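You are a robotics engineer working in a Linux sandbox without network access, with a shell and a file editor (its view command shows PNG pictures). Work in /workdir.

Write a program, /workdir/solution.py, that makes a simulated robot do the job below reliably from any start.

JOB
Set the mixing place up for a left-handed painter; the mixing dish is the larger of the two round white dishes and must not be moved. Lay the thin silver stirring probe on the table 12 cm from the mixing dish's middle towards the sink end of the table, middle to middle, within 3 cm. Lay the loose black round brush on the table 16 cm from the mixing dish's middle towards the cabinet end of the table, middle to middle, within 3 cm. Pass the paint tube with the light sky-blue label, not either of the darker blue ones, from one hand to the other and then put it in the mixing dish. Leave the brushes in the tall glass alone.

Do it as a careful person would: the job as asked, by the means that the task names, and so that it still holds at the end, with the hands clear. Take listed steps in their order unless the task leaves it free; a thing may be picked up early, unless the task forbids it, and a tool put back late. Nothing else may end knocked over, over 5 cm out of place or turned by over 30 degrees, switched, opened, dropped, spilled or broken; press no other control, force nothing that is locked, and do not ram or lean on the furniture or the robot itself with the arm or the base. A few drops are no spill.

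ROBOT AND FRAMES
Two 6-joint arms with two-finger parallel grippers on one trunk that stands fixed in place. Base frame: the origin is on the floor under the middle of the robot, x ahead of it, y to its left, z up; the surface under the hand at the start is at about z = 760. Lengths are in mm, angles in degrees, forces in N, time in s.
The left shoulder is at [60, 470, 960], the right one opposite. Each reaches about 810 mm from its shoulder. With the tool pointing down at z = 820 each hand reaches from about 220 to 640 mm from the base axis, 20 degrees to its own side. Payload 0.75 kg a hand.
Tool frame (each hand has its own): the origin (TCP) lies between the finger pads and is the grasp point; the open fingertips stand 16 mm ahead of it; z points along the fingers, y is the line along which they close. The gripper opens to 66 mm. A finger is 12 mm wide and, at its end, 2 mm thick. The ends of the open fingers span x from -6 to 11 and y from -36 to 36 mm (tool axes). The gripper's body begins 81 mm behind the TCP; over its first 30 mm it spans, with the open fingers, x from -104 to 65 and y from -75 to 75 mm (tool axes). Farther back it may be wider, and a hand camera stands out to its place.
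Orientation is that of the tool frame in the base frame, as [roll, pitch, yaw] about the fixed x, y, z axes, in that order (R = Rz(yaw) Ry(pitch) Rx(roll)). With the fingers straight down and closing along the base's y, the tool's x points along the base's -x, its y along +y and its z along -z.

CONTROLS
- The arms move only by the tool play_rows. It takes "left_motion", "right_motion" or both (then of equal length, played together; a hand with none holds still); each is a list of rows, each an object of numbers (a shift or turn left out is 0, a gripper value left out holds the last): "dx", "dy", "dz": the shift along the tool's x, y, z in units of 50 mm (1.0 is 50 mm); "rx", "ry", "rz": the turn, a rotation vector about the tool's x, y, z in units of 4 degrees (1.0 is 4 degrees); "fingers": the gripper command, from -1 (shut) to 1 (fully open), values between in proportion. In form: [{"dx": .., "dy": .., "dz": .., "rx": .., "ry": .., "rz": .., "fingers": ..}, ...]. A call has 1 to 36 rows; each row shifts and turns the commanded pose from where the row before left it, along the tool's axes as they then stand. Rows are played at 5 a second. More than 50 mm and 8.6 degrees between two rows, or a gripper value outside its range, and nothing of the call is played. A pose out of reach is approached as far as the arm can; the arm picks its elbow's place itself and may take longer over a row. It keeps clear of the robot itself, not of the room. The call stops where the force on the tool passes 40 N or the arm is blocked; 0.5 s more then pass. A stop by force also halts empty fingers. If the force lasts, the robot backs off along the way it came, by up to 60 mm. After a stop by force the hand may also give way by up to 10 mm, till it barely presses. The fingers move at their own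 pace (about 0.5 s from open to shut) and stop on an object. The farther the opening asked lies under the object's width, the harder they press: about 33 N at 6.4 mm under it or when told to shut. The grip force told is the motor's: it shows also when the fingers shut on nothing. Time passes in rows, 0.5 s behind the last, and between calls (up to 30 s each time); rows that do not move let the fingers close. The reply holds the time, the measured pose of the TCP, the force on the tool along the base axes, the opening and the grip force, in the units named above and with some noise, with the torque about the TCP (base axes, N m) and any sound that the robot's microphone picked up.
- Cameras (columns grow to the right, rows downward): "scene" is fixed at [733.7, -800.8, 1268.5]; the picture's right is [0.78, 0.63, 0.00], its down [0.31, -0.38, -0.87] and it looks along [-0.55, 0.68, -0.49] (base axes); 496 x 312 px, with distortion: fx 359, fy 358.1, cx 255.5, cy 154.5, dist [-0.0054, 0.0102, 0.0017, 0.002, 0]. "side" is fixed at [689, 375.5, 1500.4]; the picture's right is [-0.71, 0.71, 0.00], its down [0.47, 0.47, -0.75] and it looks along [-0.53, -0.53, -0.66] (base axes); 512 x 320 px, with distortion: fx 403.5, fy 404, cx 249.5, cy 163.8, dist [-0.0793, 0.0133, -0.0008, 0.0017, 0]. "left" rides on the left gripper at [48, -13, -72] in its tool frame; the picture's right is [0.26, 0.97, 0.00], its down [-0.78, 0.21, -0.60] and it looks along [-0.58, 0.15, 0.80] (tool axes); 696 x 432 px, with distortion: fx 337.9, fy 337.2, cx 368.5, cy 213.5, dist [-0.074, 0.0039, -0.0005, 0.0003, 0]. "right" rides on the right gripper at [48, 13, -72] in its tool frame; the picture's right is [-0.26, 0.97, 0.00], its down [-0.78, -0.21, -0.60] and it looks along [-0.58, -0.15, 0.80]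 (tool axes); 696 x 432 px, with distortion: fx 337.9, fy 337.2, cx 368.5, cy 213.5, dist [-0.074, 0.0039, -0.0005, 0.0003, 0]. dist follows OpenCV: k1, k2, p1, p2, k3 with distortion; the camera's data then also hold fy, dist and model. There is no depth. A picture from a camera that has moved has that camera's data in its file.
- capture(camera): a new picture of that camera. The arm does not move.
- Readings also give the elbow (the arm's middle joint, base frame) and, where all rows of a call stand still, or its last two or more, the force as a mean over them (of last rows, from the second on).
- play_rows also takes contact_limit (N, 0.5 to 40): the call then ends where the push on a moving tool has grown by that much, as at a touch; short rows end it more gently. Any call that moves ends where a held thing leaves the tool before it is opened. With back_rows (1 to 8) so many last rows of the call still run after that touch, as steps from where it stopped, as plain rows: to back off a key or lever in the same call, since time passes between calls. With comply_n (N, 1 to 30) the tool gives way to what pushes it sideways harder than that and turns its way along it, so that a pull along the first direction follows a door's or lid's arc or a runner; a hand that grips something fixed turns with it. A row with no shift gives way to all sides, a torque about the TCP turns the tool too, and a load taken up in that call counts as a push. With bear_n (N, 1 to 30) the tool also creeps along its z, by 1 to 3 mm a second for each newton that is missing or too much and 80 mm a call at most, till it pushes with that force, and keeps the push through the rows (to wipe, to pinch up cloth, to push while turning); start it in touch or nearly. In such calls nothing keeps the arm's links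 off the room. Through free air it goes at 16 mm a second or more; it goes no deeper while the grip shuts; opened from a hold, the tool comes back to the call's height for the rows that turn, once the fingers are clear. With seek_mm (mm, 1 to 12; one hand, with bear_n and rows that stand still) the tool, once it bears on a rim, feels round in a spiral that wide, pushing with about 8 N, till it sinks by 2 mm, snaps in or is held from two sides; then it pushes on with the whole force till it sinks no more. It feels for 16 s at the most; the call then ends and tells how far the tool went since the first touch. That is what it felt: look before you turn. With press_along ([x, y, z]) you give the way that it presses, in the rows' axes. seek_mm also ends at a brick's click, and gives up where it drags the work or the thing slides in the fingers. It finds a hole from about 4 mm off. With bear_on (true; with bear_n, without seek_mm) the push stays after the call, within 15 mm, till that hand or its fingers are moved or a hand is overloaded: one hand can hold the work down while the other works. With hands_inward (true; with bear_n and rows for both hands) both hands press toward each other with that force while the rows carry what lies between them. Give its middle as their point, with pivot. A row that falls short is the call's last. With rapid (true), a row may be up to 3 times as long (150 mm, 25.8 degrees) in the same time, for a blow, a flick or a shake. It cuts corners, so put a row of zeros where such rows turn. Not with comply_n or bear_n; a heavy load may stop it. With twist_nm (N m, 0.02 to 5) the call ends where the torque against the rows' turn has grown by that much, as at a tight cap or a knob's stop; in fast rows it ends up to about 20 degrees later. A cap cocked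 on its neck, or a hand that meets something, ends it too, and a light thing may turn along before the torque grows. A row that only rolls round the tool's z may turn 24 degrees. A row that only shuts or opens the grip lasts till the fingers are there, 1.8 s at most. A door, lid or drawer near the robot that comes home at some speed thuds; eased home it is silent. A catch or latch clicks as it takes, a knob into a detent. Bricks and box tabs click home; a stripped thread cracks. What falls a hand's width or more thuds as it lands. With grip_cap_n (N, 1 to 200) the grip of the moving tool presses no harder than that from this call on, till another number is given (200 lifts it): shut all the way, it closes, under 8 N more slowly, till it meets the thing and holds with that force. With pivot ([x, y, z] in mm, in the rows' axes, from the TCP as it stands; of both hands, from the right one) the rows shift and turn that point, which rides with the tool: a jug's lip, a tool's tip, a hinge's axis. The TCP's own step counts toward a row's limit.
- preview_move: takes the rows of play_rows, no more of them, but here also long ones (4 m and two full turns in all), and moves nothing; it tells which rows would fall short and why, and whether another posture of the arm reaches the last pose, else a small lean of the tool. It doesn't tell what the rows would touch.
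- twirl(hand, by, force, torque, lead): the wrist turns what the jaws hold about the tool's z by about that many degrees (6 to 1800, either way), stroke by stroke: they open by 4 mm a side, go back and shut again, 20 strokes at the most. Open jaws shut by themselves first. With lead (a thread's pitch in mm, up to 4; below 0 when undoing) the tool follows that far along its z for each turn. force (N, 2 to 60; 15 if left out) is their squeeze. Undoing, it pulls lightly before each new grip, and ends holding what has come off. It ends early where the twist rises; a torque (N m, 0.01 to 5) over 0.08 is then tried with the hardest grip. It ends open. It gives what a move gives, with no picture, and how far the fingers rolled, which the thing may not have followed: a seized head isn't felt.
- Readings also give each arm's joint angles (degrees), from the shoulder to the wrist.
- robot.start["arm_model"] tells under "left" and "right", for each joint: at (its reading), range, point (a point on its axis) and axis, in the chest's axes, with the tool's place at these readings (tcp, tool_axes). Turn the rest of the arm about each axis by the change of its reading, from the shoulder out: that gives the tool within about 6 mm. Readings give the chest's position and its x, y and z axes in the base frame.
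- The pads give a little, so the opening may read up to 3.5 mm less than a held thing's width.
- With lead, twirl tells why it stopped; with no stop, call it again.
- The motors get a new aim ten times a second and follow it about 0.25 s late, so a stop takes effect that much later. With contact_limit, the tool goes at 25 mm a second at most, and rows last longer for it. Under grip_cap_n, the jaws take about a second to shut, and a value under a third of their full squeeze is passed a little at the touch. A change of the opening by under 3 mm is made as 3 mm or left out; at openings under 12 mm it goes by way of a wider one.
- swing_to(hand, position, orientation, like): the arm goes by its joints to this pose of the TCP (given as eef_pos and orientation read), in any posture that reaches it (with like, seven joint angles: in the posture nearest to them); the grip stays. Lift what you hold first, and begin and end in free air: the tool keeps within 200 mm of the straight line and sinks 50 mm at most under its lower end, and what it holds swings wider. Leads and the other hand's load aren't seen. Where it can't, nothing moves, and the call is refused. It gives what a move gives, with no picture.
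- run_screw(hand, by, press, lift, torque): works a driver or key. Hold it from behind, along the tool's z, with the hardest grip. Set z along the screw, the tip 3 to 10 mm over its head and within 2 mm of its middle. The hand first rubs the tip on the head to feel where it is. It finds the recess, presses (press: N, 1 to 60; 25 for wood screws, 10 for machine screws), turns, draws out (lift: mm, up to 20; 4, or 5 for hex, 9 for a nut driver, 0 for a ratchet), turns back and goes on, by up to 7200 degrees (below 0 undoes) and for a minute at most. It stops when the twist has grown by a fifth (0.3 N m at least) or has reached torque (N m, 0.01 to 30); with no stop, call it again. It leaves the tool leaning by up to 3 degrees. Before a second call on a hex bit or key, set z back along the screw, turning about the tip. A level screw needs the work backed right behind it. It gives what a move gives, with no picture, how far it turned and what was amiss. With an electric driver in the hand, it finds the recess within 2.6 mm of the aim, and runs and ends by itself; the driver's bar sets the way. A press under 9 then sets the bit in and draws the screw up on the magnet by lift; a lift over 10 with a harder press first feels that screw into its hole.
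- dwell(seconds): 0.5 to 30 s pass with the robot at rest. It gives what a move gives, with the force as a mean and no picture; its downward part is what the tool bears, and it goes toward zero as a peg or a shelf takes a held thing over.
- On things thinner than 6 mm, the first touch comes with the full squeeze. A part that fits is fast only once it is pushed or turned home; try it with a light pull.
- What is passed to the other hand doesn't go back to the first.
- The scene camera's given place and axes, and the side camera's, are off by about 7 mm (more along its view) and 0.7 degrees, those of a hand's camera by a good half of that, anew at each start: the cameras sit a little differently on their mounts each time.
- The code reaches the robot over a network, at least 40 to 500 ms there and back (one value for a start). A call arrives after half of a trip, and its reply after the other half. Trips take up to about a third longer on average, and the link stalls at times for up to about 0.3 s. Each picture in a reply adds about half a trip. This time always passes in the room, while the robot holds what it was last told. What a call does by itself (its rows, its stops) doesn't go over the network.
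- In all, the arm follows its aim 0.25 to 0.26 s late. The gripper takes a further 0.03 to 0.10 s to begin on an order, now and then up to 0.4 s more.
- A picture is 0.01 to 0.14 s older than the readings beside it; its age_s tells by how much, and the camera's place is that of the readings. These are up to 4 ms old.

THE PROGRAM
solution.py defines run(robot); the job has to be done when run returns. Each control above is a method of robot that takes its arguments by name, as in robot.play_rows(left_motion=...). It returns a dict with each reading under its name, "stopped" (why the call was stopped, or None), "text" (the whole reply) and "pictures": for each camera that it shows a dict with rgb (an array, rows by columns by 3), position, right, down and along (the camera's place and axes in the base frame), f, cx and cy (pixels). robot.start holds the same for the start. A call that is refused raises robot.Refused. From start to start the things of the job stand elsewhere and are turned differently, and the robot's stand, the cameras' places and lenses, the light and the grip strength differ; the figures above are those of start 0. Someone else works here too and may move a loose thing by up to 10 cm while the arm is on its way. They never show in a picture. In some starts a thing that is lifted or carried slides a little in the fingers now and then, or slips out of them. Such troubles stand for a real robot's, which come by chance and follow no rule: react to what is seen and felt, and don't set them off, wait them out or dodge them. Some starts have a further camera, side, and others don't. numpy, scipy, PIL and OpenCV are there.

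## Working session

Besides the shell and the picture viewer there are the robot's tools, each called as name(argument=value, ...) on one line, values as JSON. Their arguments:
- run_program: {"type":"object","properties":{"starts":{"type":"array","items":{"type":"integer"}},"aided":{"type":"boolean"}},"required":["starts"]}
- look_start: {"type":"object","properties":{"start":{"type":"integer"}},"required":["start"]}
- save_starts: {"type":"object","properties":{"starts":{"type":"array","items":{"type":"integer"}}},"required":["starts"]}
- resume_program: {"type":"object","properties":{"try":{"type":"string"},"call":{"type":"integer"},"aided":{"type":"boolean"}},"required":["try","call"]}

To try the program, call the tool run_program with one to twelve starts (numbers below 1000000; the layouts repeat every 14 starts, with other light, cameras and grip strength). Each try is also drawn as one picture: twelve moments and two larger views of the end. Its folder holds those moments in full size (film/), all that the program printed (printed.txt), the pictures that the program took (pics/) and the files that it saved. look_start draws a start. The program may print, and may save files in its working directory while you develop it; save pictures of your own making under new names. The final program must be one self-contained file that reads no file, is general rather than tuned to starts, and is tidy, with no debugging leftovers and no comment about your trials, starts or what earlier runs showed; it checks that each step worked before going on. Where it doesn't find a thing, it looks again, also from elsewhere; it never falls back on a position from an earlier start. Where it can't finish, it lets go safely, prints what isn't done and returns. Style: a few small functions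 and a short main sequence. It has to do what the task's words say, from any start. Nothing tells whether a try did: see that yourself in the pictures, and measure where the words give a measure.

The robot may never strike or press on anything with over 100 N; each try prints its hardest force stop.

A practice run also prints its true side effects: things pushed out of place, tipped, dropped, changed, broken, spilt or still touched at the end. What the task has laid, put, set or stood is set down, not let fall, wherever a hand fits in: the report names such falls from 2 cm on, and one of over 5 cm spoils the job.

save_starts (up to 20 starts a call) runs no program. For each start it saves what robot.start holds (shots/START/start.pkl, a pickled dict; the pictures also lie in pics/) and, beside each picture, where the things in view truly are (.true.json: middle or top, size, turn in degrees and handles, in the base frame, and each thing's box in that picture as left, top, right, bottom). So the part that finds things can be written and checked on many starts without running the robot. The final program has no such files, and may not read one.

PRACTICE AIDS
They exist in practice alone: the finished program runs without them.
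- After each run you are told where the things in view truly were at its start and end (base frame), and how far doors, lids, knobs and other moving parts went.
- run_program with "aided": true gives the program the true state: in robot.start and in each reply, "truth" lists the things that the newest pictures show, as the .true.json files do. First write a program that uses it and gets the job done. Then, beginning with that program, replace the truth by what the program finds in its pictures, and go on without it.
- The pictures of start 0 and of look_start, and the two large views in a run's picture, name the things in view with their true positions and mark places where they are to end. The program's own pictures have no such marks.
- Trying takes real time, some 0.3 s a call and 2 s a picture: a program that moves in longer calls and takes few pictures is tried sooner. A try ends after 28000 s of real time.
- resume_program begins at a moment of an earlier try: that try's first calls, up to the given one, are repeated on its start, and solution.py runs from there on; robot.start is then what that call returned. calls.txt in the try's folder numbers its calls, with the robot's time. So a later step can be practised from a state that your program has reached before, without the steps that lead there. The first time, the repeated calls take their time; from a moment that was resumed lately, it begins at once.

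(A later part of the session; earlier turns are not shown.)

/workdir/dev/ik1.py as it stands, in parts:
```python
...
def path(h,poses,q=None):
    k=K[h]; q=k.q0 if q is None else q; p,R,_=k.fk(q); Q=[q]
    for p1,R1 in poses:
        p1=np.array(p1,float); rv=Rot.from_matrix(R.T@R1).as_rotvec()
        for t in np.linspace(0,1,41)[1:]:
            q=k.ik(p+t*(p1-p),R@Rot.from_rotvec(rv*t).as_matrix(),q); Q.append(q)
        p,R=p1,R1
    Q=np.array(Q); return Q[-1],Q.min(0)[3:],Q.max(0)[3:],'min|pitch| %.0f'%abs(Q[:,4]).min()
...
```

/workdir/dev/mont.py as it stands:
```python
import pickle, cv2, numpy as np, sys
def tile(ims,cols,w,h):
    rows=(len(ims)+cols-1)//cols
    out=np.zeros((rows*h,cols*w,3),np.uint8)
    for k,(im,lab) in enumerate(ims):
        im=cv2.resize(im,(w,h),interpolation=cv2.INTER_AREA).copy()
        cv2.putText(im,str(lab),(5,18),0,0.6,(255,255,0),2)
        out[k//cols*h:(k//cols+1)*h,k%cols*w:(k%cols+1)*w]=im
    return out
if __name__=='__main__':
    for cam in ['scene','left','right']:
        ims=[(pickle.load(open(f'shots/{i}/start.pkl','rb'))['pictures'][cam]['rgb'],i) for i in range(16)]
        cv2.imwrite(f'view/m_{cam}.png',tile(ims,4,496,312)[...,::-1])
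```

run_program(starts=[420,423,424,425,426,427,428,429], aided=false)

```text
start 420: the program ran to its end; ended at 326 s after 208 calls; force stops 0; side effects: none; picture: runs/028_start420/film.png
truly, at the start (base frame, mm): stirring probe middle [365.0, -151.0, 764.0], turned 0.0 degrees; painting table middle [600.0, -500.0, 380.0], turned -90.0 degrees; round brush middle [334.0, -480.0, 764.0], turned 0.0 degrees; cerulean blue tube middle [479.0, -298.0, 768.0], turned -102.0 degrees; mixing dish middle [326.0, -37.0, 773.0], turned -90.0 degrees; cerulean blue tube cap middle [515.0, -306.0, 770.0], turned -102.0 degrees; quinacridone gold half pan middle [548.0, -440.0, 765.0], turned 12.0 degrees; quinacridone burnt orange half pan middle [564.0, -425.0, 765.0], turned -56.0 degrees; naphthol red half pan middle [558.0, -470.0, 765.0], turned -92.0 degrees; arylide yellow deep half pan middle [567.0, -383.0, 765.0], turned 4.0 degrees; quinacridone red half pan middle [566.0, -451.0, 765.0], turned -98.0 degrees; alizarin crimson half pan middle [558.0, -491.0, 765.0], turned -91.0 degrees; ultramarine blue half pan middle [557.0, -518.0, 765.0], turned -84.0 degrees; french ultramarine half pan middle [553.0, -542.0, 765.0], turned -84.0 degrees; quinacridone gold tube middle [534.0, -594.0, 766.0], turned 3.0 degrees; sap green half pan middle [555.0, -562.0, 765.0], turned -92.0 degrees
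truly, at the end (base frame, mm): stirring probe middle [321.0, 84.0, 763.0], turned 1.0 degrees; painting table middle [600.0, -500.0, 380.0], turned -90.0 degrees; round brush middle [323.0, -200.0, 764.0], turned 15.0 degrees; cerulean blue tube middle [330.0, -42.0, 780.0], turned -67.0 degrees; mixing dish middle [329.0, -43.0, 773.0], turned -89.0 degrees; sponge middle [570.0, 397.0, 926.0]; arylide yellow deep half pan middle [567.0, -383.0, 765.0], turned 4.0 degrees; quinacridone gold half pan middle [548.0, -440.0, 765.0], turned 12.0 degrees; quinacridone burnt orange half pan middle [564.0, -425.0, 765.0], turned -56.0 degrees; cerulean blue tube cap middle [312.0, -9.0, 781.0], turned -67.0 degrees; quinacridone red half pan middle [566.0, -451.0, 765.0], turned -98.0 degrees; naphthol red half pan middle [558.0, -470.0, 765.0], turned -92.0 degrees; alizarin crimson half pan middle [558.0, -491.0, 765.0], turned -91.0 degrees; ultramarine blue half pan middle [557.0, -518.0, 765.0], turned -84.0 degrees; arylide yellow deep tube middle [624.0, -387.0, 768.0], turned -105.0 degrees; quinacridone burnt orange tube middle [617.0, -428.0, 768.0], turned -97.0 degrees
truly, parts that move: mister button slides from 0 (shut) to 6 (open) mm: -0 at the start, -0 to -0 on the way, -0 at the end; fan speed dial turns from 0 (shut) to 120 (open) degrees: 0 at the start, 0 to 0 on the way, 0 at the end; fan vanes turns from 0 (shut) to 180 (open) degrees: 0 at the start, 0 to 0 on the way, 0 at the end
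round brush: the round brush is no longer where it was
The mixing place is set up.
cpu 54 pics 43 calls 165 t 325.6

start 423: the program ran to its end; ended at 262 s after 196 calls; force stops 0; side effects: none; picture: runs/028_start423/film.png
truly, at the start (base frame, mm): stirring probe middle [468.0, -179.0, 764.0], turned 0.0 degrees; painting table middle [650.0, -550.0, 380.0], turned -90.0 degrees; round brush middle [425.0, -472.0, 764.0], turned 0.0 degrees; cerulean blue tube middle [401.0, -543.0, 768.0], turned -156.0 degrees; mixing dish middle [416.0, -44.0, 773.0], turned -90.0 degrees; cerulean blue tube cap middle [416.0, -577.0, 770.0], turned -156.0 degrees; arylide yellow deep half pan middle [617.0, -433.0, 765.0], turned 4.0 degrees; quinacridone gold half pan middle [598.0, -490.0, 765.0], turned 12.0 degrees; quinacridone burnt orange half pan middle [614.0, -475.0, 765.0], turned -56.0 degrees; quinacridone red half pan middle [616.0, -501.0, 765.0], turned -98.0 degrees; naphthol red half pan middle [608.0, -520.0, 765.0], turned -92.0 degrees; alizarin crimson half pan middle [608.0, -541.0, 765.0], turned -91.0 degrees; arylide yellow deep tube middle [674.0, -437.0, 768.0], turned -105.0 degrees; quinacridone burnt orange tube middle [667.0, -478.0, 768.0], turned -97.0 degrees; ultramarine blue half pan middle [607.0, -568.0, 765.0], turned -84.0 degrees; quinacridone red tube middle [664.0, -500.0, 768.0], turned -97.0 degrees
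truly, at the end (base frame, mm): stirring probe middle [417.0, 79.0, 763.0], turned -180.0 degrees; painting table middle [650.0, -550.0, 380.0], turned -90.0 degrees; round brush middle [417.0, -204.0, 764.0], turned 0.0 degrees; cerulean blue tube middle [421.0, -45.0, 777.0], turned -145.0 degrees; mixing dish middle [417.0, -44.0, 773.0], turned -90.0 degrees; sponge middle [620.0, 347.0, 926.0]; arylide yellow deep half pan middle [617.0, -433.0, 765.0], turned 4.0 degrees; quinacridone gold half pan middle [598.0, -490.0, 765.0], turned 12.0 degrees; quinacridone burnt orange half pan middle [614.0, -475.0, 765.0], turned -56.0 degrees; cerulean blue tube cap middle [400.0, -15.0, 774.0], turned -145.0 degrees; quinacridone red half pan middle [616.0, -501.0, 765.0], turned -98.0 degrees; naphthol red half pan middle [608.0, -520.0, 765.0], turned -92.0 degrees; arylide yellow deep tube middle [674.0, -437.0, 768.0], turned -105.0 degrees; alizarin crimson half pan middle [608.0, -541.0, 765.0], turned -91.0 degrees; quinacridone burnt orange tube middle [667.0, -478.0, 768.0], turned -97.0 degrees; quinacridone red tube middle [664.0, -500.0, 768.0], turned -97.0 degrees
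truly, parts that move: mister button slides from 0 (shut) to 6 (open) mm: -0 at the start, -0 to -0 on the way, -0 at the end
The mixing place is set up.
cpu 44 pics 40 calls 156 t 261.8

start 424: the program ran to its end; ended at 251 s after 192 calls; force stops 0; side effects: none; picture: runs/028_start424/film.png
truly, at the start (base frame, mm): stirring probe middle [411.0, -276.0, 764.0], turned 0.0 degrees; painting table middle [600.0, -500.0, 380.0], turned -90.0 degrees; round brush middle [372.0, -516.0, 764.0], turned 0.0 degrees; cerulean blue tube middle [375.0, -444.0, 768.0], turned 176.0 degrees; mixing dish middle [476.0, 36.0, 773.0], turned -90.0 degrees; cerulean blue tube cap middle [372.0, -481.0, 770.0], turned 176.0 degrees; arylide yellow deep half pan middle [567.0, -383.0, 765.0], turned 4.0 degrees; quinacridone gold half pan middle [548.0, -440.0, 765.0], turned 12.0 degrees; quinacridone burnt orange half pan middle [564.0, -425.0, 765.0], turned -55.0 degrees; quinacridone red half pan middle [566.0, -450.0, 765.0], turned -98.0 degrees; naphthol red half pan middle [558.0, -470.0, 765.0], turned -92.0 degrees; alizarin crimson half pan middle [558.0, -491.0, 765.0], turned -91.0 degrees; arylide yellow deep tube middle [624.0, -386.0, 768.0], turned -105.0 degrees; ultramarine blue half pan middle [557.0, -518.0, 765.0], turned -84.0 degrees; quinacridone burnt orange tube middle [617.0, -428.0, 768.0], turned -97.0 degrees; quinacridone red tube middle [614.0, -450.0, 768.0], turned -97.0 degrees
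truly, at the end (base frame, mm): stirring probe middle [478.0, 155.0, 763.0], turned 0.0 degrees; painting table middle [600.0, -500.0, 380.0], turned -90.0 degrees; round brush middle [473.0, -126.0, 764.0], turned 0.0 degrees; cerulean blue tube middle [478.0, 35.0, 777.0], turned -136.0 degrees; mixing dish middle [476.0, 36.0, 773.0], turned -90.0 degrees; sponge middle [570.0, 397.0, 926.0]; mister button middle [695.0, 190.0, 871.0], slid to -0.0 (shut 0.0, open 6.0); mister pump head middle [695.0, 190.0, 813.0], turned -90.0 degrees; arylide yellow deep half pan middle [567.0, -383.0, 765.0], turned 4.0 degrees; cerulean blue tube cap middle [452.0, 61.0, 777.0], turned -136.0 degrees; quinacridone gold half pan middle [548.0, -440.0, 765.0], turned 12.0 degrees; quinacridone burnt orange half pan middle [564.0, -425.0, 765.0], turned -55.0 degrees; water mister middle [695.0, 190.0, 808.0], turned -90.0 degrees; quinacridone red half pan middle [566.0, -450.0, 765.0], turned -98.0 degrees; arylide yellow deep tube middle [624.0, -386.0, 768.0], turned -105.0 degrees; naphthol red half pan middle [558.0, -470.0, 765.0], turned -92.0 degrees
truly, parts that move: mister button slides from 0 (shut) to 6 (open) mm: -0 at the start, -0 to -0 on the way, -0 at the end; fan speed dial turns from 0 (shut) to 120 (open) degrees: 0 at the start, 0 to 0 on the way, 0 at the end
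The mixing place is set up.
cpu 45 pics 40 calls 152 t 251.2

start 425: the program ran to its end; ended at 312 s after 259 calls; force stops 0; side effects: none; picture: runs/028_start425/film.png
truly, at the start (base frame, mm): stirring probe middle [464.0, -267.0, 763.0], turned 1.0 degrees; painting table middle [650.0, -550.0, 380.0], turned -90.0 degrees; round brush middle [450.0, -429.0, 764.0], turned 0.0 degrees; cerulean blue tube middle [455.0, -318.0, 768.0], turned -12.0 degrees; mixing dish middle [411.0, -99.0, 773.0], turned -90.0 degrees; cerulean blue tube cap middle [463.0, -282.0, 770.0], turned -12.0 degrees; quinacridone gold half pan middle [598.0, -490.0, 765.0], turned 12.0 degrees; naphthol red half pan middle [608.0, -520.0, 765.0], turned -92.0 degrees; quinacridone burnt orange half pan middle [614.0, -475.0, 765.0], turned -55.0 degrees; alizarin crimson half pan middle [608.0, -541.0, 765.0], turned -91.0 degrees; quinacridone red half pan middle [616.0, -500.0, 765.0], turned -98.0 degrees; arylide yellow deep half pan middle [617.0, -433.0, 765.0], turned 4.0 degrees; ultramarine blue half pan middle [607.0, -568.0, 765.0], turned -84.0 degrees; french ultramarine half pan middle [603.0, -592.0, 765.0], turned -84.0 degrees; quinacridone gold tube middle [584.0, -644.0, 766.0], turned 3.0 degrees; sap green half pan middle [605.0, -612.0, 765.0], turned -92.0 degrees
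truly, at the end (base frame, mm): stirring probe middle [428.0, -38.0, 763.0], turned 16.0 degrees; painting table middle [650.0, -550.0, 380.0], turned -90.0 degrees; round brush middle [430.0, -318.0, 764.0], turned 0.0 degrees; cerulean blue tube middle [431.0, -161.0, 776.0], turned -146.0 degrees; mixing dish middle [429.0, -158.0, 773.0], turned -92.0 degrees; quinacridone gold half pan middle [598.0, -490.0, 765.0], turned 12.0 degrees; arylide yellow deep half pan middle [617.0, -433.0, 765.0], turned 4.0 degrees; quinacridone burnt orange half pan middle [614.0, -475.0, 765.0], turned -55.0 degrees; naphthol red half pan middle [608.0, -520.0, 765.0], turned -92.0 degrees; quinacridone red half pan middle [616.0, -500.0, 765.0], turned -98.0 degrees; alizarin crimson half pan middle [608.0, -541.0, 765.0], turned -91.0 degrees; sponge middle [620.0, 347.0, 926.0]; ultramarine blue half pan middle [607.0, -568.0, 765.0], turned -84.0 degrees; french ultramarine half pan middle [603.0, -592.0, 765.0], turned -84.0 degrees; quinacridone burnt orange tube middle [667.0, -478.0, 768.0], turned -97.0 degrees; quinacridone red tube middle [664.0, -500.0, 768.0], turned -97.0 degrees
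truly, parts that move: mister button slides from 0 (shut) to 6 (open) mm: -0 at the start, -0 to -0 on the way, -0 at the end
stirring probe: the stirring probe slipped out
stirring probe: the mixing dish has been moved
The mixing place is set up.
cpu 61 pics 52 calls 207 t 311.8

start 426: the program ran to its end; ended at 279 s after 184 calls; force stops 0; side effects: none; picture: runs/028_start426/film.png
truly, at the start (base frame, mm): stirring probe middle [379.0, -201.0, 764.0], turned 0.0 degrees; painting table middle [600.0, -500.0, 380.0], turned -90.0 degrees; round brush middle [363.0, -330.0, 764.0], turned 0.0 degrees; cerulean blue tube middle [450.0, -258.0, 768.0], turned -112.0 degrees; mixing dish middle [365.0, 30.0, 773.0], turned -90.0 degrees; cerulean blue tube cap middle [485.0, -272.0, 770.0], turned -112.0 degrees; arylide yellow deep half pan middle [567.0, -383.0, 765.0], turned 4.0 degrees; quinacridone gold half pan middle [548.0, -440.0, 765.0], turned 12.0 degrees; quinacridone burnt orange half pan middle [564.0, -425.0, 765.0], turned -56.0 degrees; quinacridone red half pan middle [566.0, -451.0, 765.0], turned -98.0 degrees; naphthol red half pan middle [558.0, -470.0, 765.0], turned -92.0 degrees; arylide yellow deep tube middle [624.0, -387.0, 768.0], turned -105.0 degrees; flat brush middle [666.0, -200.0, 764.0], turned 88.0 degrees; mister button middle [695.0, 190.0, 871.0], slid to -0.0 (shut 0.0, open 6.0); alizarin crimson half pan middle [558.0, -491.0, 765.0], turned -91.0 degrees; sponge middle [570.0, 397.0, 926.0]
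truly, at the end (base frame, mm): stirring probe middle [363.0, 151.0, 763.0], turned 0.0 degrees; painting table middle [600.0, -500.0, 380.0], turned -90.0 degrees; round brush middle [364.0, -131.0, 764.0], turned 0.0 degrees; cerulean blue tube middle [367.0, 27.0, 776.0], turned -145.0 degrees; mixing dish middle [365.0, 30.0, 773.0], turned -90.0 degrees; sponge middle [570.0, 397.0, 926.0]; cerulean blue tube cap middle [346.0, 57.0, 773.0], turned -145.0 degrees; arylide yellow deep half pan middle [567.0, -383.0, 765.0], turned 4.0 degrees; quinacridone gold half pan middle [548.0, -440.0, 765.0], turned 12.0 degrees; quinacridone burnt orange half pan middle [564.0, -425.0, 765.0], turned -56.0 degrees; quinacridone red half pan middle [566.0, -451.0, 765.0], turned -98.0 degrees; naphthol red half pan middle [558.0, -470.0, 765.0], turned -92.0 degrees; alizarin crimson half pan middle [558.0, -491.0, 765.0], turned -91.0 degrees; mister pump head middle [695.0, 190.0, 813.0], turned -90.0 degrees; arylide yellow deep tube middle [624.0, -387.0, 768.0], turned -105.0 degrees; ultramarine blue half pan middle [557.0, -518.0, 765.0], turned -84.0 degrees
truly, parts that move: mister button slides from 0 (shut) to 6 (open) mm: -0 at the start, -0 to -0 on the way, -0 at the end; fan speed dial turns from 0 (shut) to 120 (open) degrees: 0 at the start, 0 to 0 on the way, 0 at the end; fan vanes turns from 0 (shut) to 180 (open) degrees: 0 at the start, 0 to 0 on the way, 0 at the end
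The mixing place is set up.
cpu 46 pics 40 calls 144 t 278.9

start 427: the program ran to its end; ended at 242 s after 187 calls; force stops 0; side effects: none; picture: runs/028_start427/film.png
truly, at the start (base frame, mm): stirring probe middle [475.0, -252.0, 764.0], turned 0.0 degrees; painting table middle [650.0, -550.0, 380.0], turned -90.0 degrees; round brush middle [355.0, -450.0, 764.0], turned 0.0 degrees; cerulean blue tube middle [259.0, -382.0, 768.0], turned 79.0 degrees; mixing dish middle [464.0, -80.0, 773.0], turned -90.0 degrees; cerulean blue tube cap middle [223.0, -375.0, 770.0], turned 79.0 degrees; mister button middle [745.0, 140.0, 871.0], slid to -0.0 (shut 0.0, open 6.0); quinacridone gold half pan middle [598.0, -490.0, 765.0], turned 12.0 degrees; mister pump head middle [745.0, 140.0, 813.0], turned -90.0 degrees; sponge middle [620.0, 347.0, 926.0]; arylide yellow deep half pan middle [617.0, -433.0, 765.0], turned 4.0 degrees; quinacridone burnt orange half pan middle [614.0, -475.0, 765.0], turned -55.0 degrees; naphthol red half pan middle [608.0, -520.0, 765.0], turned -92.0 degrees; quinacridone red half pan middle [616.0, -500.0, 765.0], turned -98.0 degrees; water mister middle [745.0, 140.0, 808.0], turned -90.0 degrees
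truly, at the end (base frame, mm): stirring probe middle [461.0, 42.0, 763.0], turned 0.0 degrees; painting table middle [650.0, -550.0, 380.0], turned -90.0 degrees; round brush middle [465.0, -243.0, 764.0], turned 0.0 degrees; cerulean blue tube middle [465.0, -77.0, 776.0], turned -152.0 degrees; mixing dish middle [464.0, -80.0, 773.0], turned -90.0 degrees; sponge middle [620.0, 347.0, 926.0]; arylide yellow deep half pan middle [617.0, -433.0, 765.0], turned 4.0 degrees; quinacridone gold half pan middle [598.0, -490.0, 765.0], turned 12.0 degrees; quinacridone burnt orange half pan middle [614.0, -475.0, 765.0], turned -55.0 degrees; quinacridone red half pan middle [616.0, -500.0, 765.0], turned -98.0 degrees; naphthol red half pan middle [608.0, -520.0, 765.0], turned -92.0 degrees; arylide yellow deep tube middle [674.0, -436.0, 768.0], turned -105.0 degrees; alizarin crimson half pan middle [608.0, -541.0, 765.0], turned -91.0 degrees; quinacridone burnt orange tube middle [667.0, -478.0, 768.0], turned -97.0 degrees; quinacridone red tube middle [664.0, -500.0, 768.0], turned -97.0 degrees; ultramarine blue half pan middle [607.0, -568.0, 765.0], turned -84.0 degrees
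truly, parts that move: mister button slides from 0 (shut) to 6 (open) mm: -0 at the start, -0 to -0 on the way, -0 at the end
The mixing place is set up.
cpu 46 pics 40 calls 147 t 241.6

start 428: the program ran to its end; ended at 337 s after 202 calls; force stops 0; side effects: none; picture: runs/028_start428/film.png
truly, at the start (base frame, mm): stirring probe middle [464.0, -165.0, 764.0], turned 0.0 degrees; painting table middle [600.0, -500.0, 380.0], turned -90.0 degrees; round brush middle [455.0, -315.0, 764.0], turned 0.0 degrees; cerulean blue tube middle [325.0, -292.0, 768.0], turned -155.0 degrees; mixing dish middle [374.0, 24.0, 773.0], turned -90.0 degrees; cerulean blue tube cap middle [341.0, -325.0, 770.0], turned -155.0 degrees; arylide yellow deep half pan middle [567.0, -383.0, 765.0], turned 4.0 degrees; quinacridone gold half pan middle [548.0, -440.0, 765.0], turned 12.0 degrees; quinacridone burnt orange half pan middle [564.0, -425.0, 765.0], turned -55.0 degrees; quinacridone red half pan middle [566.0, -450.0, 765.0], turned -98.0 degrees; naphthol red half pan middle [558.0, -470.0, 765.0], turned -92.0 degrees; arylide yellow deep tube middle [624.0, -386.0, 768.0], turned -105.0 degrees; mister button middle [695.0, 190.0, 871.0], slid to -0.0 (shut 0.0, open 6.0); sponge middle [570.0, 397.0, 926.0]; alizarin crimson half pan middle [558.0, -491.0, 765.0], turned -91.0 degrees; quinacridone burnt orange tube middle [617.0, -428.0, 768.0], turned -97.0 degrees
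truly, at the end (base frame, mm): stirring probe middle [371.0, 144.0, 763.0], turned 179.0 degrees; painting table middle [600.0, -500.0, 380.0], turned -90.0 degrees; round brush middle [375.0, -136.0, 764.0], turned 0.0 degrees; cerulean blue tube middle [377.0, 21.0, 776.0], turned -144.0 degrees; mixing dish middle [374.0, 24.0, 773.0], turned -90.0 degrees; sponge middle [570.0, 397.0, 926.0]; cerulean blue tube cap middle [355.0, 51.0, 773.0], turned -144.0 degrees; arylide yellow deep half pan middle [567.0, -383.0, 765.0], turned 4.0 degrees; quinacridone gold half pan middle [548.0, -440.0, 765.0], turned 12.0 degrees; quinacridone burnt orange half pan middle [564.0, -425.0, 765.0], turned -55.0 degrees; quinacridone red half pan middle [566.0, -450.0, 765.0], turned -98.0 degrees; naphthol red half pan middle [558.0, -470.0, 765.0], turned -92.0 degrees; alizarin crimson half pan middle [558.0, -491.0, 765.0], turned -91.0 degrees; arylide yellow deep tube middle [624.0, -386.0, 768.0], turned -105.0 degrees; mister pump head middle [695.0, 190.0, 813.0], turned -90.0 degrees; quinacridone burnt orange tube middle [617.0, -428.0, 768.0], turned -97.0 degrees
truly, parts that move: mister button slides from 0 (shut) to 6 (open) mm: -0 at the start, -0 to -0 on the way, -0 at the end
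round brush: the round brush is no longer where it was
The mixing place is set up.
cpu 53 pics 43 calls 159 t 336.5

start 429: the program ran to its end; ended at 318 s after 217 calls; force stops 0; side effects: none; picture: runs/028_start429/film.png
truly, at the start (base frame, mm): stirring probe middle [471.0, -238.0, 764.0], turned 0.0 degrees; painting table middle [600.0, -500.0, 380.0], turned -90.0 degrees; round brush middle [423.0, -471.0, 764.0], turned 0.0 degrees; cerulean blue tube middle [228.0, -363.0, 768.0], turned 123.0 degrees; mixing dish middle [371.0, -80.0, 773.0], turned -90.0 degrees; quinacridone gold half pan middle [548.0, -440.0, 765.0], turned 12.0 degrees; quinacridone burnt orange half pan middle [564.0, -425.0, 765.0], turned -55.0 degrees; naphthol red half pan middle [558.0, -470.0, 765.0], turned -92.0 degrees; arylide yellow deep half pan middle [567.0, -383.0, 765.0], turned 4.0 degrees; quinacridone red half pan middle [566.0, -450.0, 765.0], turned -98.0 degrees; alizarin crimson half pan middle [558.0, -491.0, 765.0], turned -91.0 degrees; ultramarine blue half pan middle [557.0, -518.0, 765.0], turned -84.0 degrees; french ultramarine half pan middle [553.0, -542.0, 765.0], turned -84.0 degrees; quinacridone gold tube middle [534.0, -594.0, 766.0], turned 3.0 degrees; sap green half pan middle [555.0, -562.0, 765.0], turned -92.0 degrees; leaf green half pan middle [555.0, -585.0, 765.0], turned -88.0 degrees
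truly, at the end (base frame, mm): stirring probe middle [449.0, 33.0, 763.0], turned 1.0 degrees; painting table middle [600.0, -500.0, 380.0], turned -90.0 degrees; round brush middle [453.0, -248.0, 764.0], turned 1.0 degrees; cerulean blue tube middle [451.0, -89.0, 777.0], turned -149.0 degrees; mixing dish middle [449.0, -89.0, 773.0], turned -88.0 degrees; arylide yellow deep half pan middle [567.0, -383.0, 765.0], turned 4.0 degrees; quinacridone gold half pan middle [548.0, -440.0, 765.0], turned 12.0 degrees; quinacridone burnt orange half pan middle [564.0, -425.0, 765.0], turned -55.0 degrees; sponge middle [570.0, 397.0, 926.0]; quinacridone red half pan middle [566.0, -450.0, 765.0], turned -98.0 degrees; naphthol red half pan middle [558.0, -470.0, 765.0], turned -92.0 degrees; alizarin crimson half pan middle [558.0, -491.0, 765.0], turned -91.0 degrees; arylide yellow deep tube middle [624.0, -386.0, 768.0], turned -105.0 degrees; quinacridone burnt orange tube middle [617.0, -428.0, 768.0], turned -97.0 degrees; ultramarine blue half pan middle [557.0, -518.0, 765.0], turned -84.0 degrees; quinacridone red tube middle [614.0, -450.0, 768.0], turned -97.0 degrees
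truly, parts that move: mister button slides from 0 (shut) to 6 (open) mm: -0 at the start, -0 to -0 on the way, -0 at the end
stirring probe: the mixing dish has been moved
The mixing place is set up.
cpu 58 pics 46 calls 171 t 317.6
```

```bash
cd /workdir; for d in runs/028*; do echo $d; grep -E "TRACE|>>>|stopped" $d/log.txt | cut -c1-260; done
```

```text
runs/028_start420
TRACE right stirring probe 213:46/45/- 185:61/60/- 157:62/61/- 131:62/60/61 106:61/59/60 79:61/59/60 52:59/57/57 25:57/55/- 5:56/54/- 1:36/36/-
TRACE left stirring probe 57:43/43/- 53:45/45/- 46:45/45/- 41:46/45/- 34:46/46/- 26:46/45/- 18:44/44/- 11:44/44/- 6:44/43/- 1:37/37/-
>>> round brush: the round brush is no longer where it was
TRACE right round brush 326:46/45/- 298:47/46/- 264:47/47/- 230:49/48/- 199:51/49/- 168:49/48/- 137:47/45/- 104:46/44/- 71:43/41/- 40:40/39/- 11:41/39/- 2:38/37/-
TRACE left sky-blue tube 129:99/96/- 96:89/86/- 66:77/74/77 34:64/62/62 5:53/50/50
>>> The mixing place is set up.
>>> cpu 54 pics 43 calls 165 t 325.6
runs/028_start423
TRACE right stirring probe 224:45/45/- 197:47/47/- 169:48/47/- 141:53/52/- 114:60/57/59 86:61/58/60 58:59/56/58 31:58/56/- 5:57/54/- 0:36/35/-
TRACE left stirring probe 110:42/41/- 105:46/46/- 97:46/46/- 89:45/45/- 82:45/44/- 74:44/44/44 67:44/44/44 60:44/43/44 55:44/44/44 48:44/44/45 41:44/44/44 35:44/44/- 27:44/44/- 21:44/44/- 12:44/44/- 5:45/44/- 2:45/44/- 1:43/42/-
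TRACE right round brush 269:43/43/- 237:45/44/- 205:47/47/- 171:54/52/- 137:55/52/- 103:53/50/- 70:51/48/- 37:49/46/- 7:48/45/- 1:38/37/-
TRACE left sky-blue tube 97:96/93/- 76:93/89/- 52:93/89/89 28:89/85/85 4:72/69/69 1:50/47/47
>>> The mixing place is set up.
>>> cpu 44 pics 40 calls 156 t 261.8
runs/028_start424
TRACE right stirring probe 285:43/43/- 255:55/53/- 222:58/56/- 192:56/54/- 162:56/54/- 130:56/54/- 99:55/53/- 67:53/51/- 37:53/51/- 7:51/50/- 2:38/38/-
TRACE left stirring probe 212:44/44/- 184:47/47/47 154:46/46/46 124:45/45/45 94:43/43/43 62:41/41/- 33:41/41/- 4:43/43/- 2:44/44/- 3:43/42/-
TRACE right round brush 400:45/45/- 369:49/47/- 336:53/50/- 304:53/50/- 268:53/51/- 236:53/51/- 202:51/49/- 169:51/48/- 137:50/47/- 104:49/47/- 72:48/45/- 38:47/45/- 8:45/43/- 0:38/38/-
TRACE left sky-blue tube 133:78/76/- 103:72/69/- 70:67/64/- 38:63/60/60 5:65/61/61 4:62/59/59 1:45/43/43
>>> The mixing place is set up.
>>> cpu 45 pics 40 calls 152 t 251.2
runs/028_start425
TRACE right stirring probe 300:42/42/- 265:46/46/- 227:52/51/- 189:59/56/- 152:58/55/57 114:56/54/55 76:56/53/55 40:55/53/- 7:54/51/- 1:36/36/-
stopped right stopped in row 5 (right hand): the held thing left the tool; the commanded pose is now the measured one [313.9 -25.7 788.6]
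>>> stirring probe: the stirring probe slipped out
TRACE left stirring probe 73:44/44/- 63:47/47/- 52:47/47/- 41:45/45/- 31:44/44/- 20:44/44/- 12:44/44/- 4:43/43/-
>>> stirring probe: the mixing dish has been moved
TRACE left stirring probe 44:75/75/- 26:59/59/- 5:40/40/-
TRACE left stirring probe 93:43/42/- 58:65/63/- 28:65/63/- 4:65/64/- 2:41/41/-
TRACE right sky-blue tube 98:73/72/- 92:73/73/- 84:69/69/- 75:66/66/- 66:63/63/- 56:59/59/- 47:55/55/- 37:52/52/- 26:49/49/- 16:45/45/- 6:42/41/- 0:39/39/-
TRACE right round brush 111:45/45/- 86:46/46/- 58:46/46/- 30:49/48/- 6:52/49/- 0:38/38/-
TRACE left sky-blue tube 120:105/105/- 96:86/85/- 66:71/71/71 35:57/57/57 4:42/41/41 1:44/44/44
>>> The mixing place is set up.
>>> cpu 61 pics 52 calls 207 t 311.8
runs/028_start426
TRACE right stirring probe 175:43/43/- 146:54/52/- 117:57/55/- 87:55/54/- 59:54/52/- 31:52/51/- 5:52/50/- 0:37/37/-
TRACE left stirring probe 197:43/43/- 167:47/47/47 133:46/46/46 101:46/46/46 69:45/45/45 36:43/43/- 4:42/42/-
TRACE right round brush 196:44/44/- 164:53/51/- 132:52/50/- 99:51/49/- 67:50/48/- 34:49/47/- 5:48/46/- 0:37/36/-
TRACE left sky-blue tube 117:99/96/- 88:89/86/89 59:77/74/74 29:66/63/63 2:54/51/51
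>>> The mixing place is set up.
>>> cpu 46 pics 40 calls 144 t 278.9
runs/028_start427
TRACE right stirring probe 290:42/42/- 261:44/43/- 230:46/45/- 196:53/51/- 165:59/56/60 132:58/56/59 101:57/54/58 68:56/53/- 37:55/53/- 7:54/52/- 1:37/37/-
stopped left stopped in row 7 (left hand): the force on the tool changed by as much as was asked; the commanded pose now lies on the row's line, as far along as the tool got [320.   -9.4 777.7]
TRACE left stirring probe 141:44/44/- 124:53/53/- 106:57/56/- 87:65/64/- 69:64/63/- 52:63/63/- 35:63/63/- 18:62/61/- 7:61/60/- 1:38/38/-
TRACE right round brush 236:44/43/- 202:53/51/- 170:52/50/- 136:52/50/- 103:51/49/- 69:50/47/- 35:50/47/- 6:48/46/- 1:37/36/-
TRACE left sky-blue tube 134:83/82/- 104:93/92/- 70:84/83/84 37:76/75/75 5:69/68/68 0:48/47/47
>>> The mixing place is set up.
>>> cpu 46 pics 40 calls 147 t 241.6
runs/028_start428
TRACE right stirring probe 262:47/46/- 230:48/47/- 199:48/47/- 167:48/47/- 134:49/47/- 102:59/56/59 69:57/54/57 37:55/53/55 7:53/51/- 2:40/39/-
TRACE left stirring probe 159:45/44/- 149:48/47/- 137:47/46/- 126:47/46/- 116:47/46/- 104:46/46/- 94:46/45/46 84:45/44/45 74:44/44/44 64:43/43/43 55:43/42/42 46:42/42/42 34:41/41/- 24:41/40/- 14:39/39/- 3:39/38/-
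>>> round brush: the round brush is no longer where it was
TRACE right round brush 134:45/45/- 104:48/48/- 69:52/50/- 37:56/53/- 7:52/49/- 1:39/38/-
TRACE left sky-blue tube 118:80/77/- 91:73/70/- 64:67/64/- 34:62/59/59 6:58/55/55 1:56/53/53
>>> The mixing place is set up.
>>> cpu 53 pics 43 calls 159 t 336.5
runs/028_start429
TRACE right stirring probe 279:43/42/- 251:45/45/- 221:50/50/- 190:57/56/- 158:59/58/58 126:59/57/57 96:57/55/55 66:57/55/56 36:54/52/54 9:53/51/- 2:42/41/-
TRACE left stirring probe 50:42/42/- 30:42/42/- 4:40/39/-
>>> stirring probe: the mixing dish has been moved
TRACE left stirring probe 25:73/72/- 16:62/62/- 5:50/50/- 1:40/40/-
TRACE left stirring probe 104:46/45/- 69:65/64/- 35:63/62/- 7:60/59/- 3:41/41/-
TRACE right round brush 223:44/43/- 193:48/48/- 161:56/54/- 129:55/52/- 97:54/52/- 67:54/51/- 36:52/49/- 5:50/47/- 1:37/37/-
TRACE left sky-blue tube 123:87/86/- 95:90/89/- 64:80/80/81 32:72/71/71 4:65/64/64 0:48/47/47
>>> The mixing place is set up.
>>> cpu 58 pics 46 calls 171 t 317.6
```

View /workdir/runs/028_start425/film.png

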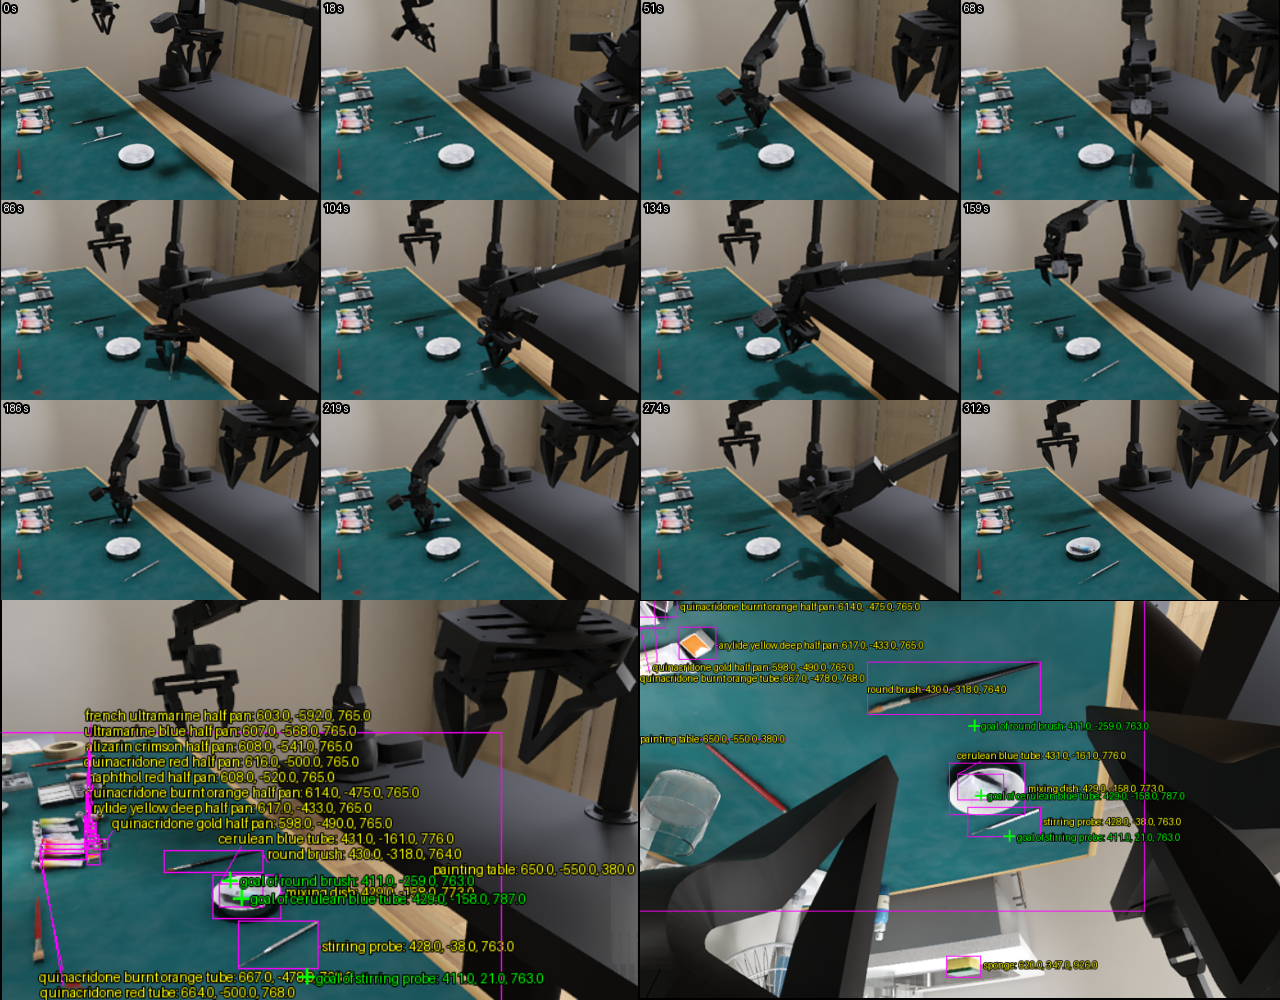

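View /workdir/runs/028_start429/film.png

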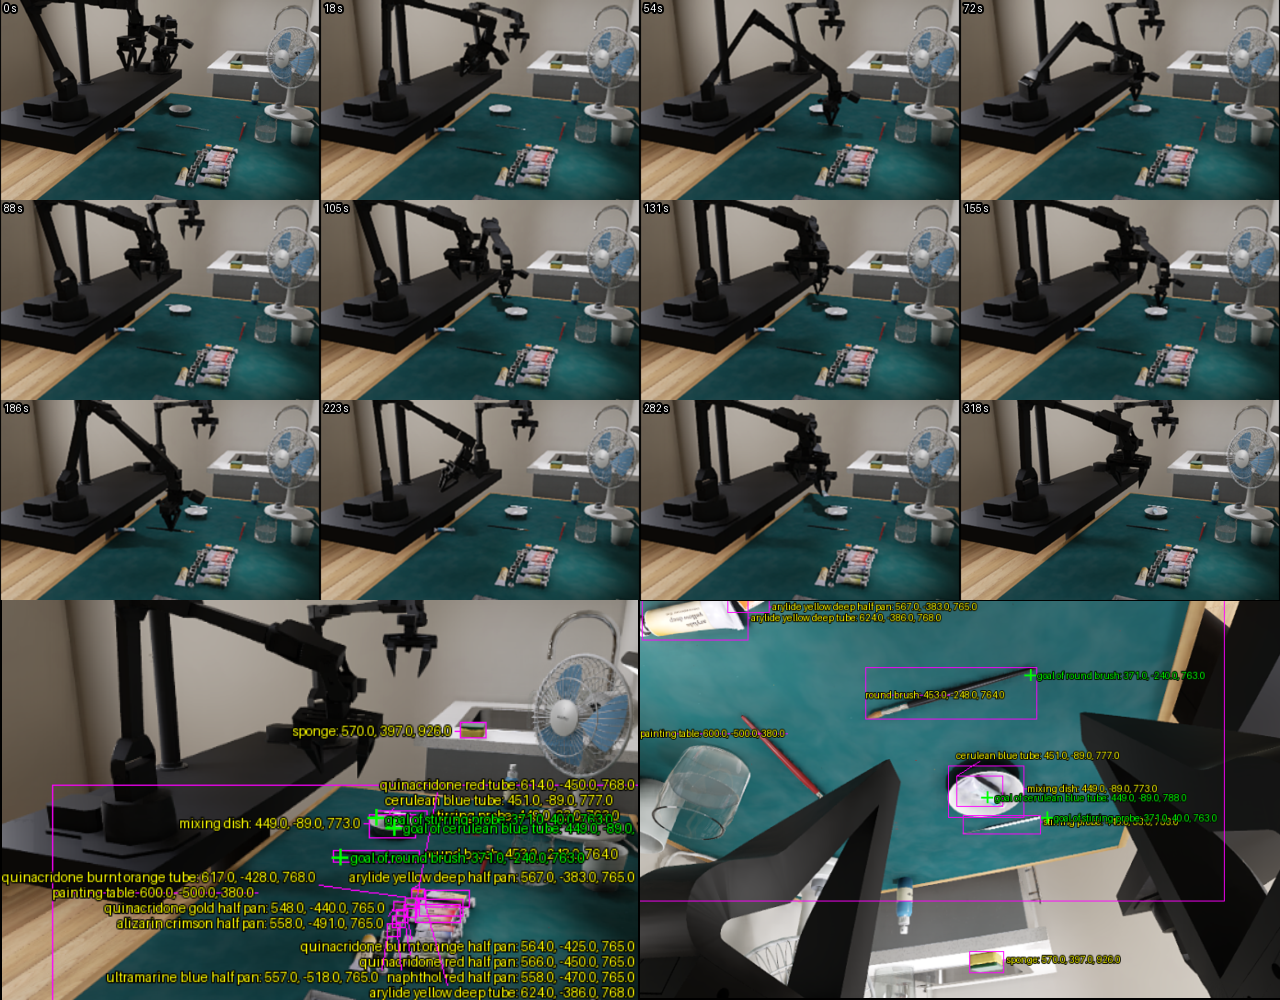

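```bash
cd /workdir; tail -22 runs/028_start420/log.txt | cut -c1-200; ls runs/028_start420/pics | grep png | tail -14 | tr '\n' ' '; for s in 423 424 426 427 428; do echo; echo $s; grep -A8 "TRACE left sky" runs/028_start$s/log.txt | cut -c1-150 | tail -8; done
```

```text
held [449.  -48.3 924.3] [-0.   0.2  1. ]
   approach left [ 0.6 -0.3 -0.4] [-12.8  11.5   4.6]
   eased [ 0.6 -0.5 -0.8] [-1.6  1.7  2.9]
gap left 15.9
gap left 14.4
carry left [319.4 -38.5] -242.97 0 0.0
gap left 14.4
TRACE left sky-blue tube 129:99/96/- 96:89/86/- 66:77/74/77 34:64/62/62 5:53/50/50
dish right [318.8 -41.9] 0.14 1.0
   approach left [ 1.1 -1.4  1.6] [-4.3  7.9  7.7]
   eased [ 1.2 -1.6  1.4] [-3.5  8.3  2.1]
gap left 14.4
   lift [ 0.4 -4.  17.5]
locate stirring probe [316.2  80.6] 0.05 0.12 1.0
== rod stirring probe [-2.6  2.5]
locate round brush [ 314.3 -202.7] 14.5 0.16 1.0
== rod round brush [-4.6 -0.8]
locate mixing dish [322.2 -46.2] -174.89 0.1 1.0
== tube sky 60.82
goes [2, 2, 1]
>>> The mixing place is set up.
>>> cpu 54 pics 43 calls 165 t 325.6
176_right.png 179_right.png 184_right.png 193_right.png 197_right.png 200_left.png 203_left.png 208_left.png 216_left.png 222_left.png 223_right.png 236_left.png 239_right.png 242_right.png 
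423
dish right [416.2 -45.4] 0.25 1.0
   approach left [ 2.6  1.7 -0.7] [-13.3  18.1   5.8]
   eased [ 2.8  1.4 -0.8] [-13.7  17.9   5. ]
gap left 15.9
   lift [ 2.9 -0.5  9.7]
locate stirring probe [419.   78.7] -179.61 0.09 1.0
== rod stirring probe [2.7 4.1]
locate round brush [ 417.4 -204.4] 0.0 0.14 1.0

424
dish right [472.2  35.1] 0.27 1.0
   approach left [ 2.2 -1.3  1.9] [-0.7 -1.3  4.9]
   eased [ 1.9 -1.1  1.5] [-0.8 -1.2  1.1]
gap left 15.6
   lift [ 3.3 -2.9 17.1]
locate stirring probe [473.6 156.6] 0.39 0.08 1.0
== rod stirring probe [1.4 1.6]
locate round brush [ 471.3 -125.3] 0.02 0.12 1.0

426
dish right [366.   27.6] 0.27 1.0
   approach left [1.  0.5 0.6] [-5.9  9.6  6.1]
   eased [1.1 0.4 0. ] [-7.8 11.1  1.8]
gap left 18.1
   lift [ 2.1 -4.5 14.4]
locate stirring probe [364.  151.2] -0.0 0.12 1.0
== rod stirring probe [-2.   3.6]
locate round brush [ 364.6 -131.2] 0.34 0.14 1.0

427
dish right [461.4 -84.1] 0.22 1.0
   approach left [ 0.7 -0.4 -0.2] [-9.4 13.1  5.8]
   eased [ 0.8 -0.3 -0.5] [-1.1  2.7  4.4]
gap left 15.9
   lift [ 1.6 -3.5 13. ]
locate stirring probe [461.4  39.2] 0.01 0.06 1.0
== rod stirring probe [-0.   3.4]
locate round brush [ 461.6 -243.8] -0.0 0.17 1.0

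428
dish right [382.3  20.7] 0.27 1.0
   approach left [ 0.2 -1.   1.4] [-5.4  6.3  5.5]
   eased [ 0.2 -1.3  1. ] [-4.1  7.2  1.5]
gap left 18.2
   lift [ 0.9 -5.1 14.5]
locate stirring probe [380.8 143.1] -179.99 0.15 1.0
== rod stirring probe [-1.5  2.4]
locate round brush [ 384.2 -137. ] -0.01 0.13 1.0
```

```bash
cd /workdir; python - <<'EOF'
import sys; sys.path.insert(0,'dev')
from mont import *
import os
ims=[]
for d,names in (('runs/028_start420',['197_right','200_left','203_left','208_left','216_left','222_left','223_right','236_left','242_right']),):
    ims+=[(cv2.imread(f'{d}/pics/{n}.png'),n) for n in names]
cv2.imwrite('view/sheet.png',tile(ims,3,600,372))
EOF
grep -n "pick right sky" -A14 runs/028_start420/log.txt | cut -c1-200
```

```text
74:pick right sky-blue tube (-15, 0, 0, 0) 0.0
75-close [ 2.2 -0.9] 0.05 0.21 1.0
76-   approach right [ 1.   1.7 -0.5] [-5.9 -2.3  5.3]
77-   eased [ 1.1  1.6 -0.6] [-5.9 -1.2  3.8]
78-gap 21.1 33.0
79-   lift [ 5.6  0.8 12.9]
80-gap right 21.1
81-meeting 450 -50 0 12 25 (-15, 0, 0, 0)
82-gap right 13.3
83-held [449.  -48.3 924.3] [-0.   0.2  1. ]
84-   approach left [ 0.6 -0.3 -0.4] [-12.8  11.5   4.6]
85-   eased [ 0.6 -0.5 -0.8] [-1.6  1.7  2.9]
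86-gap left 15.9
87-gap left 14.4
88-carry left [319.4 -38.5] -242.97 0 0.0
```

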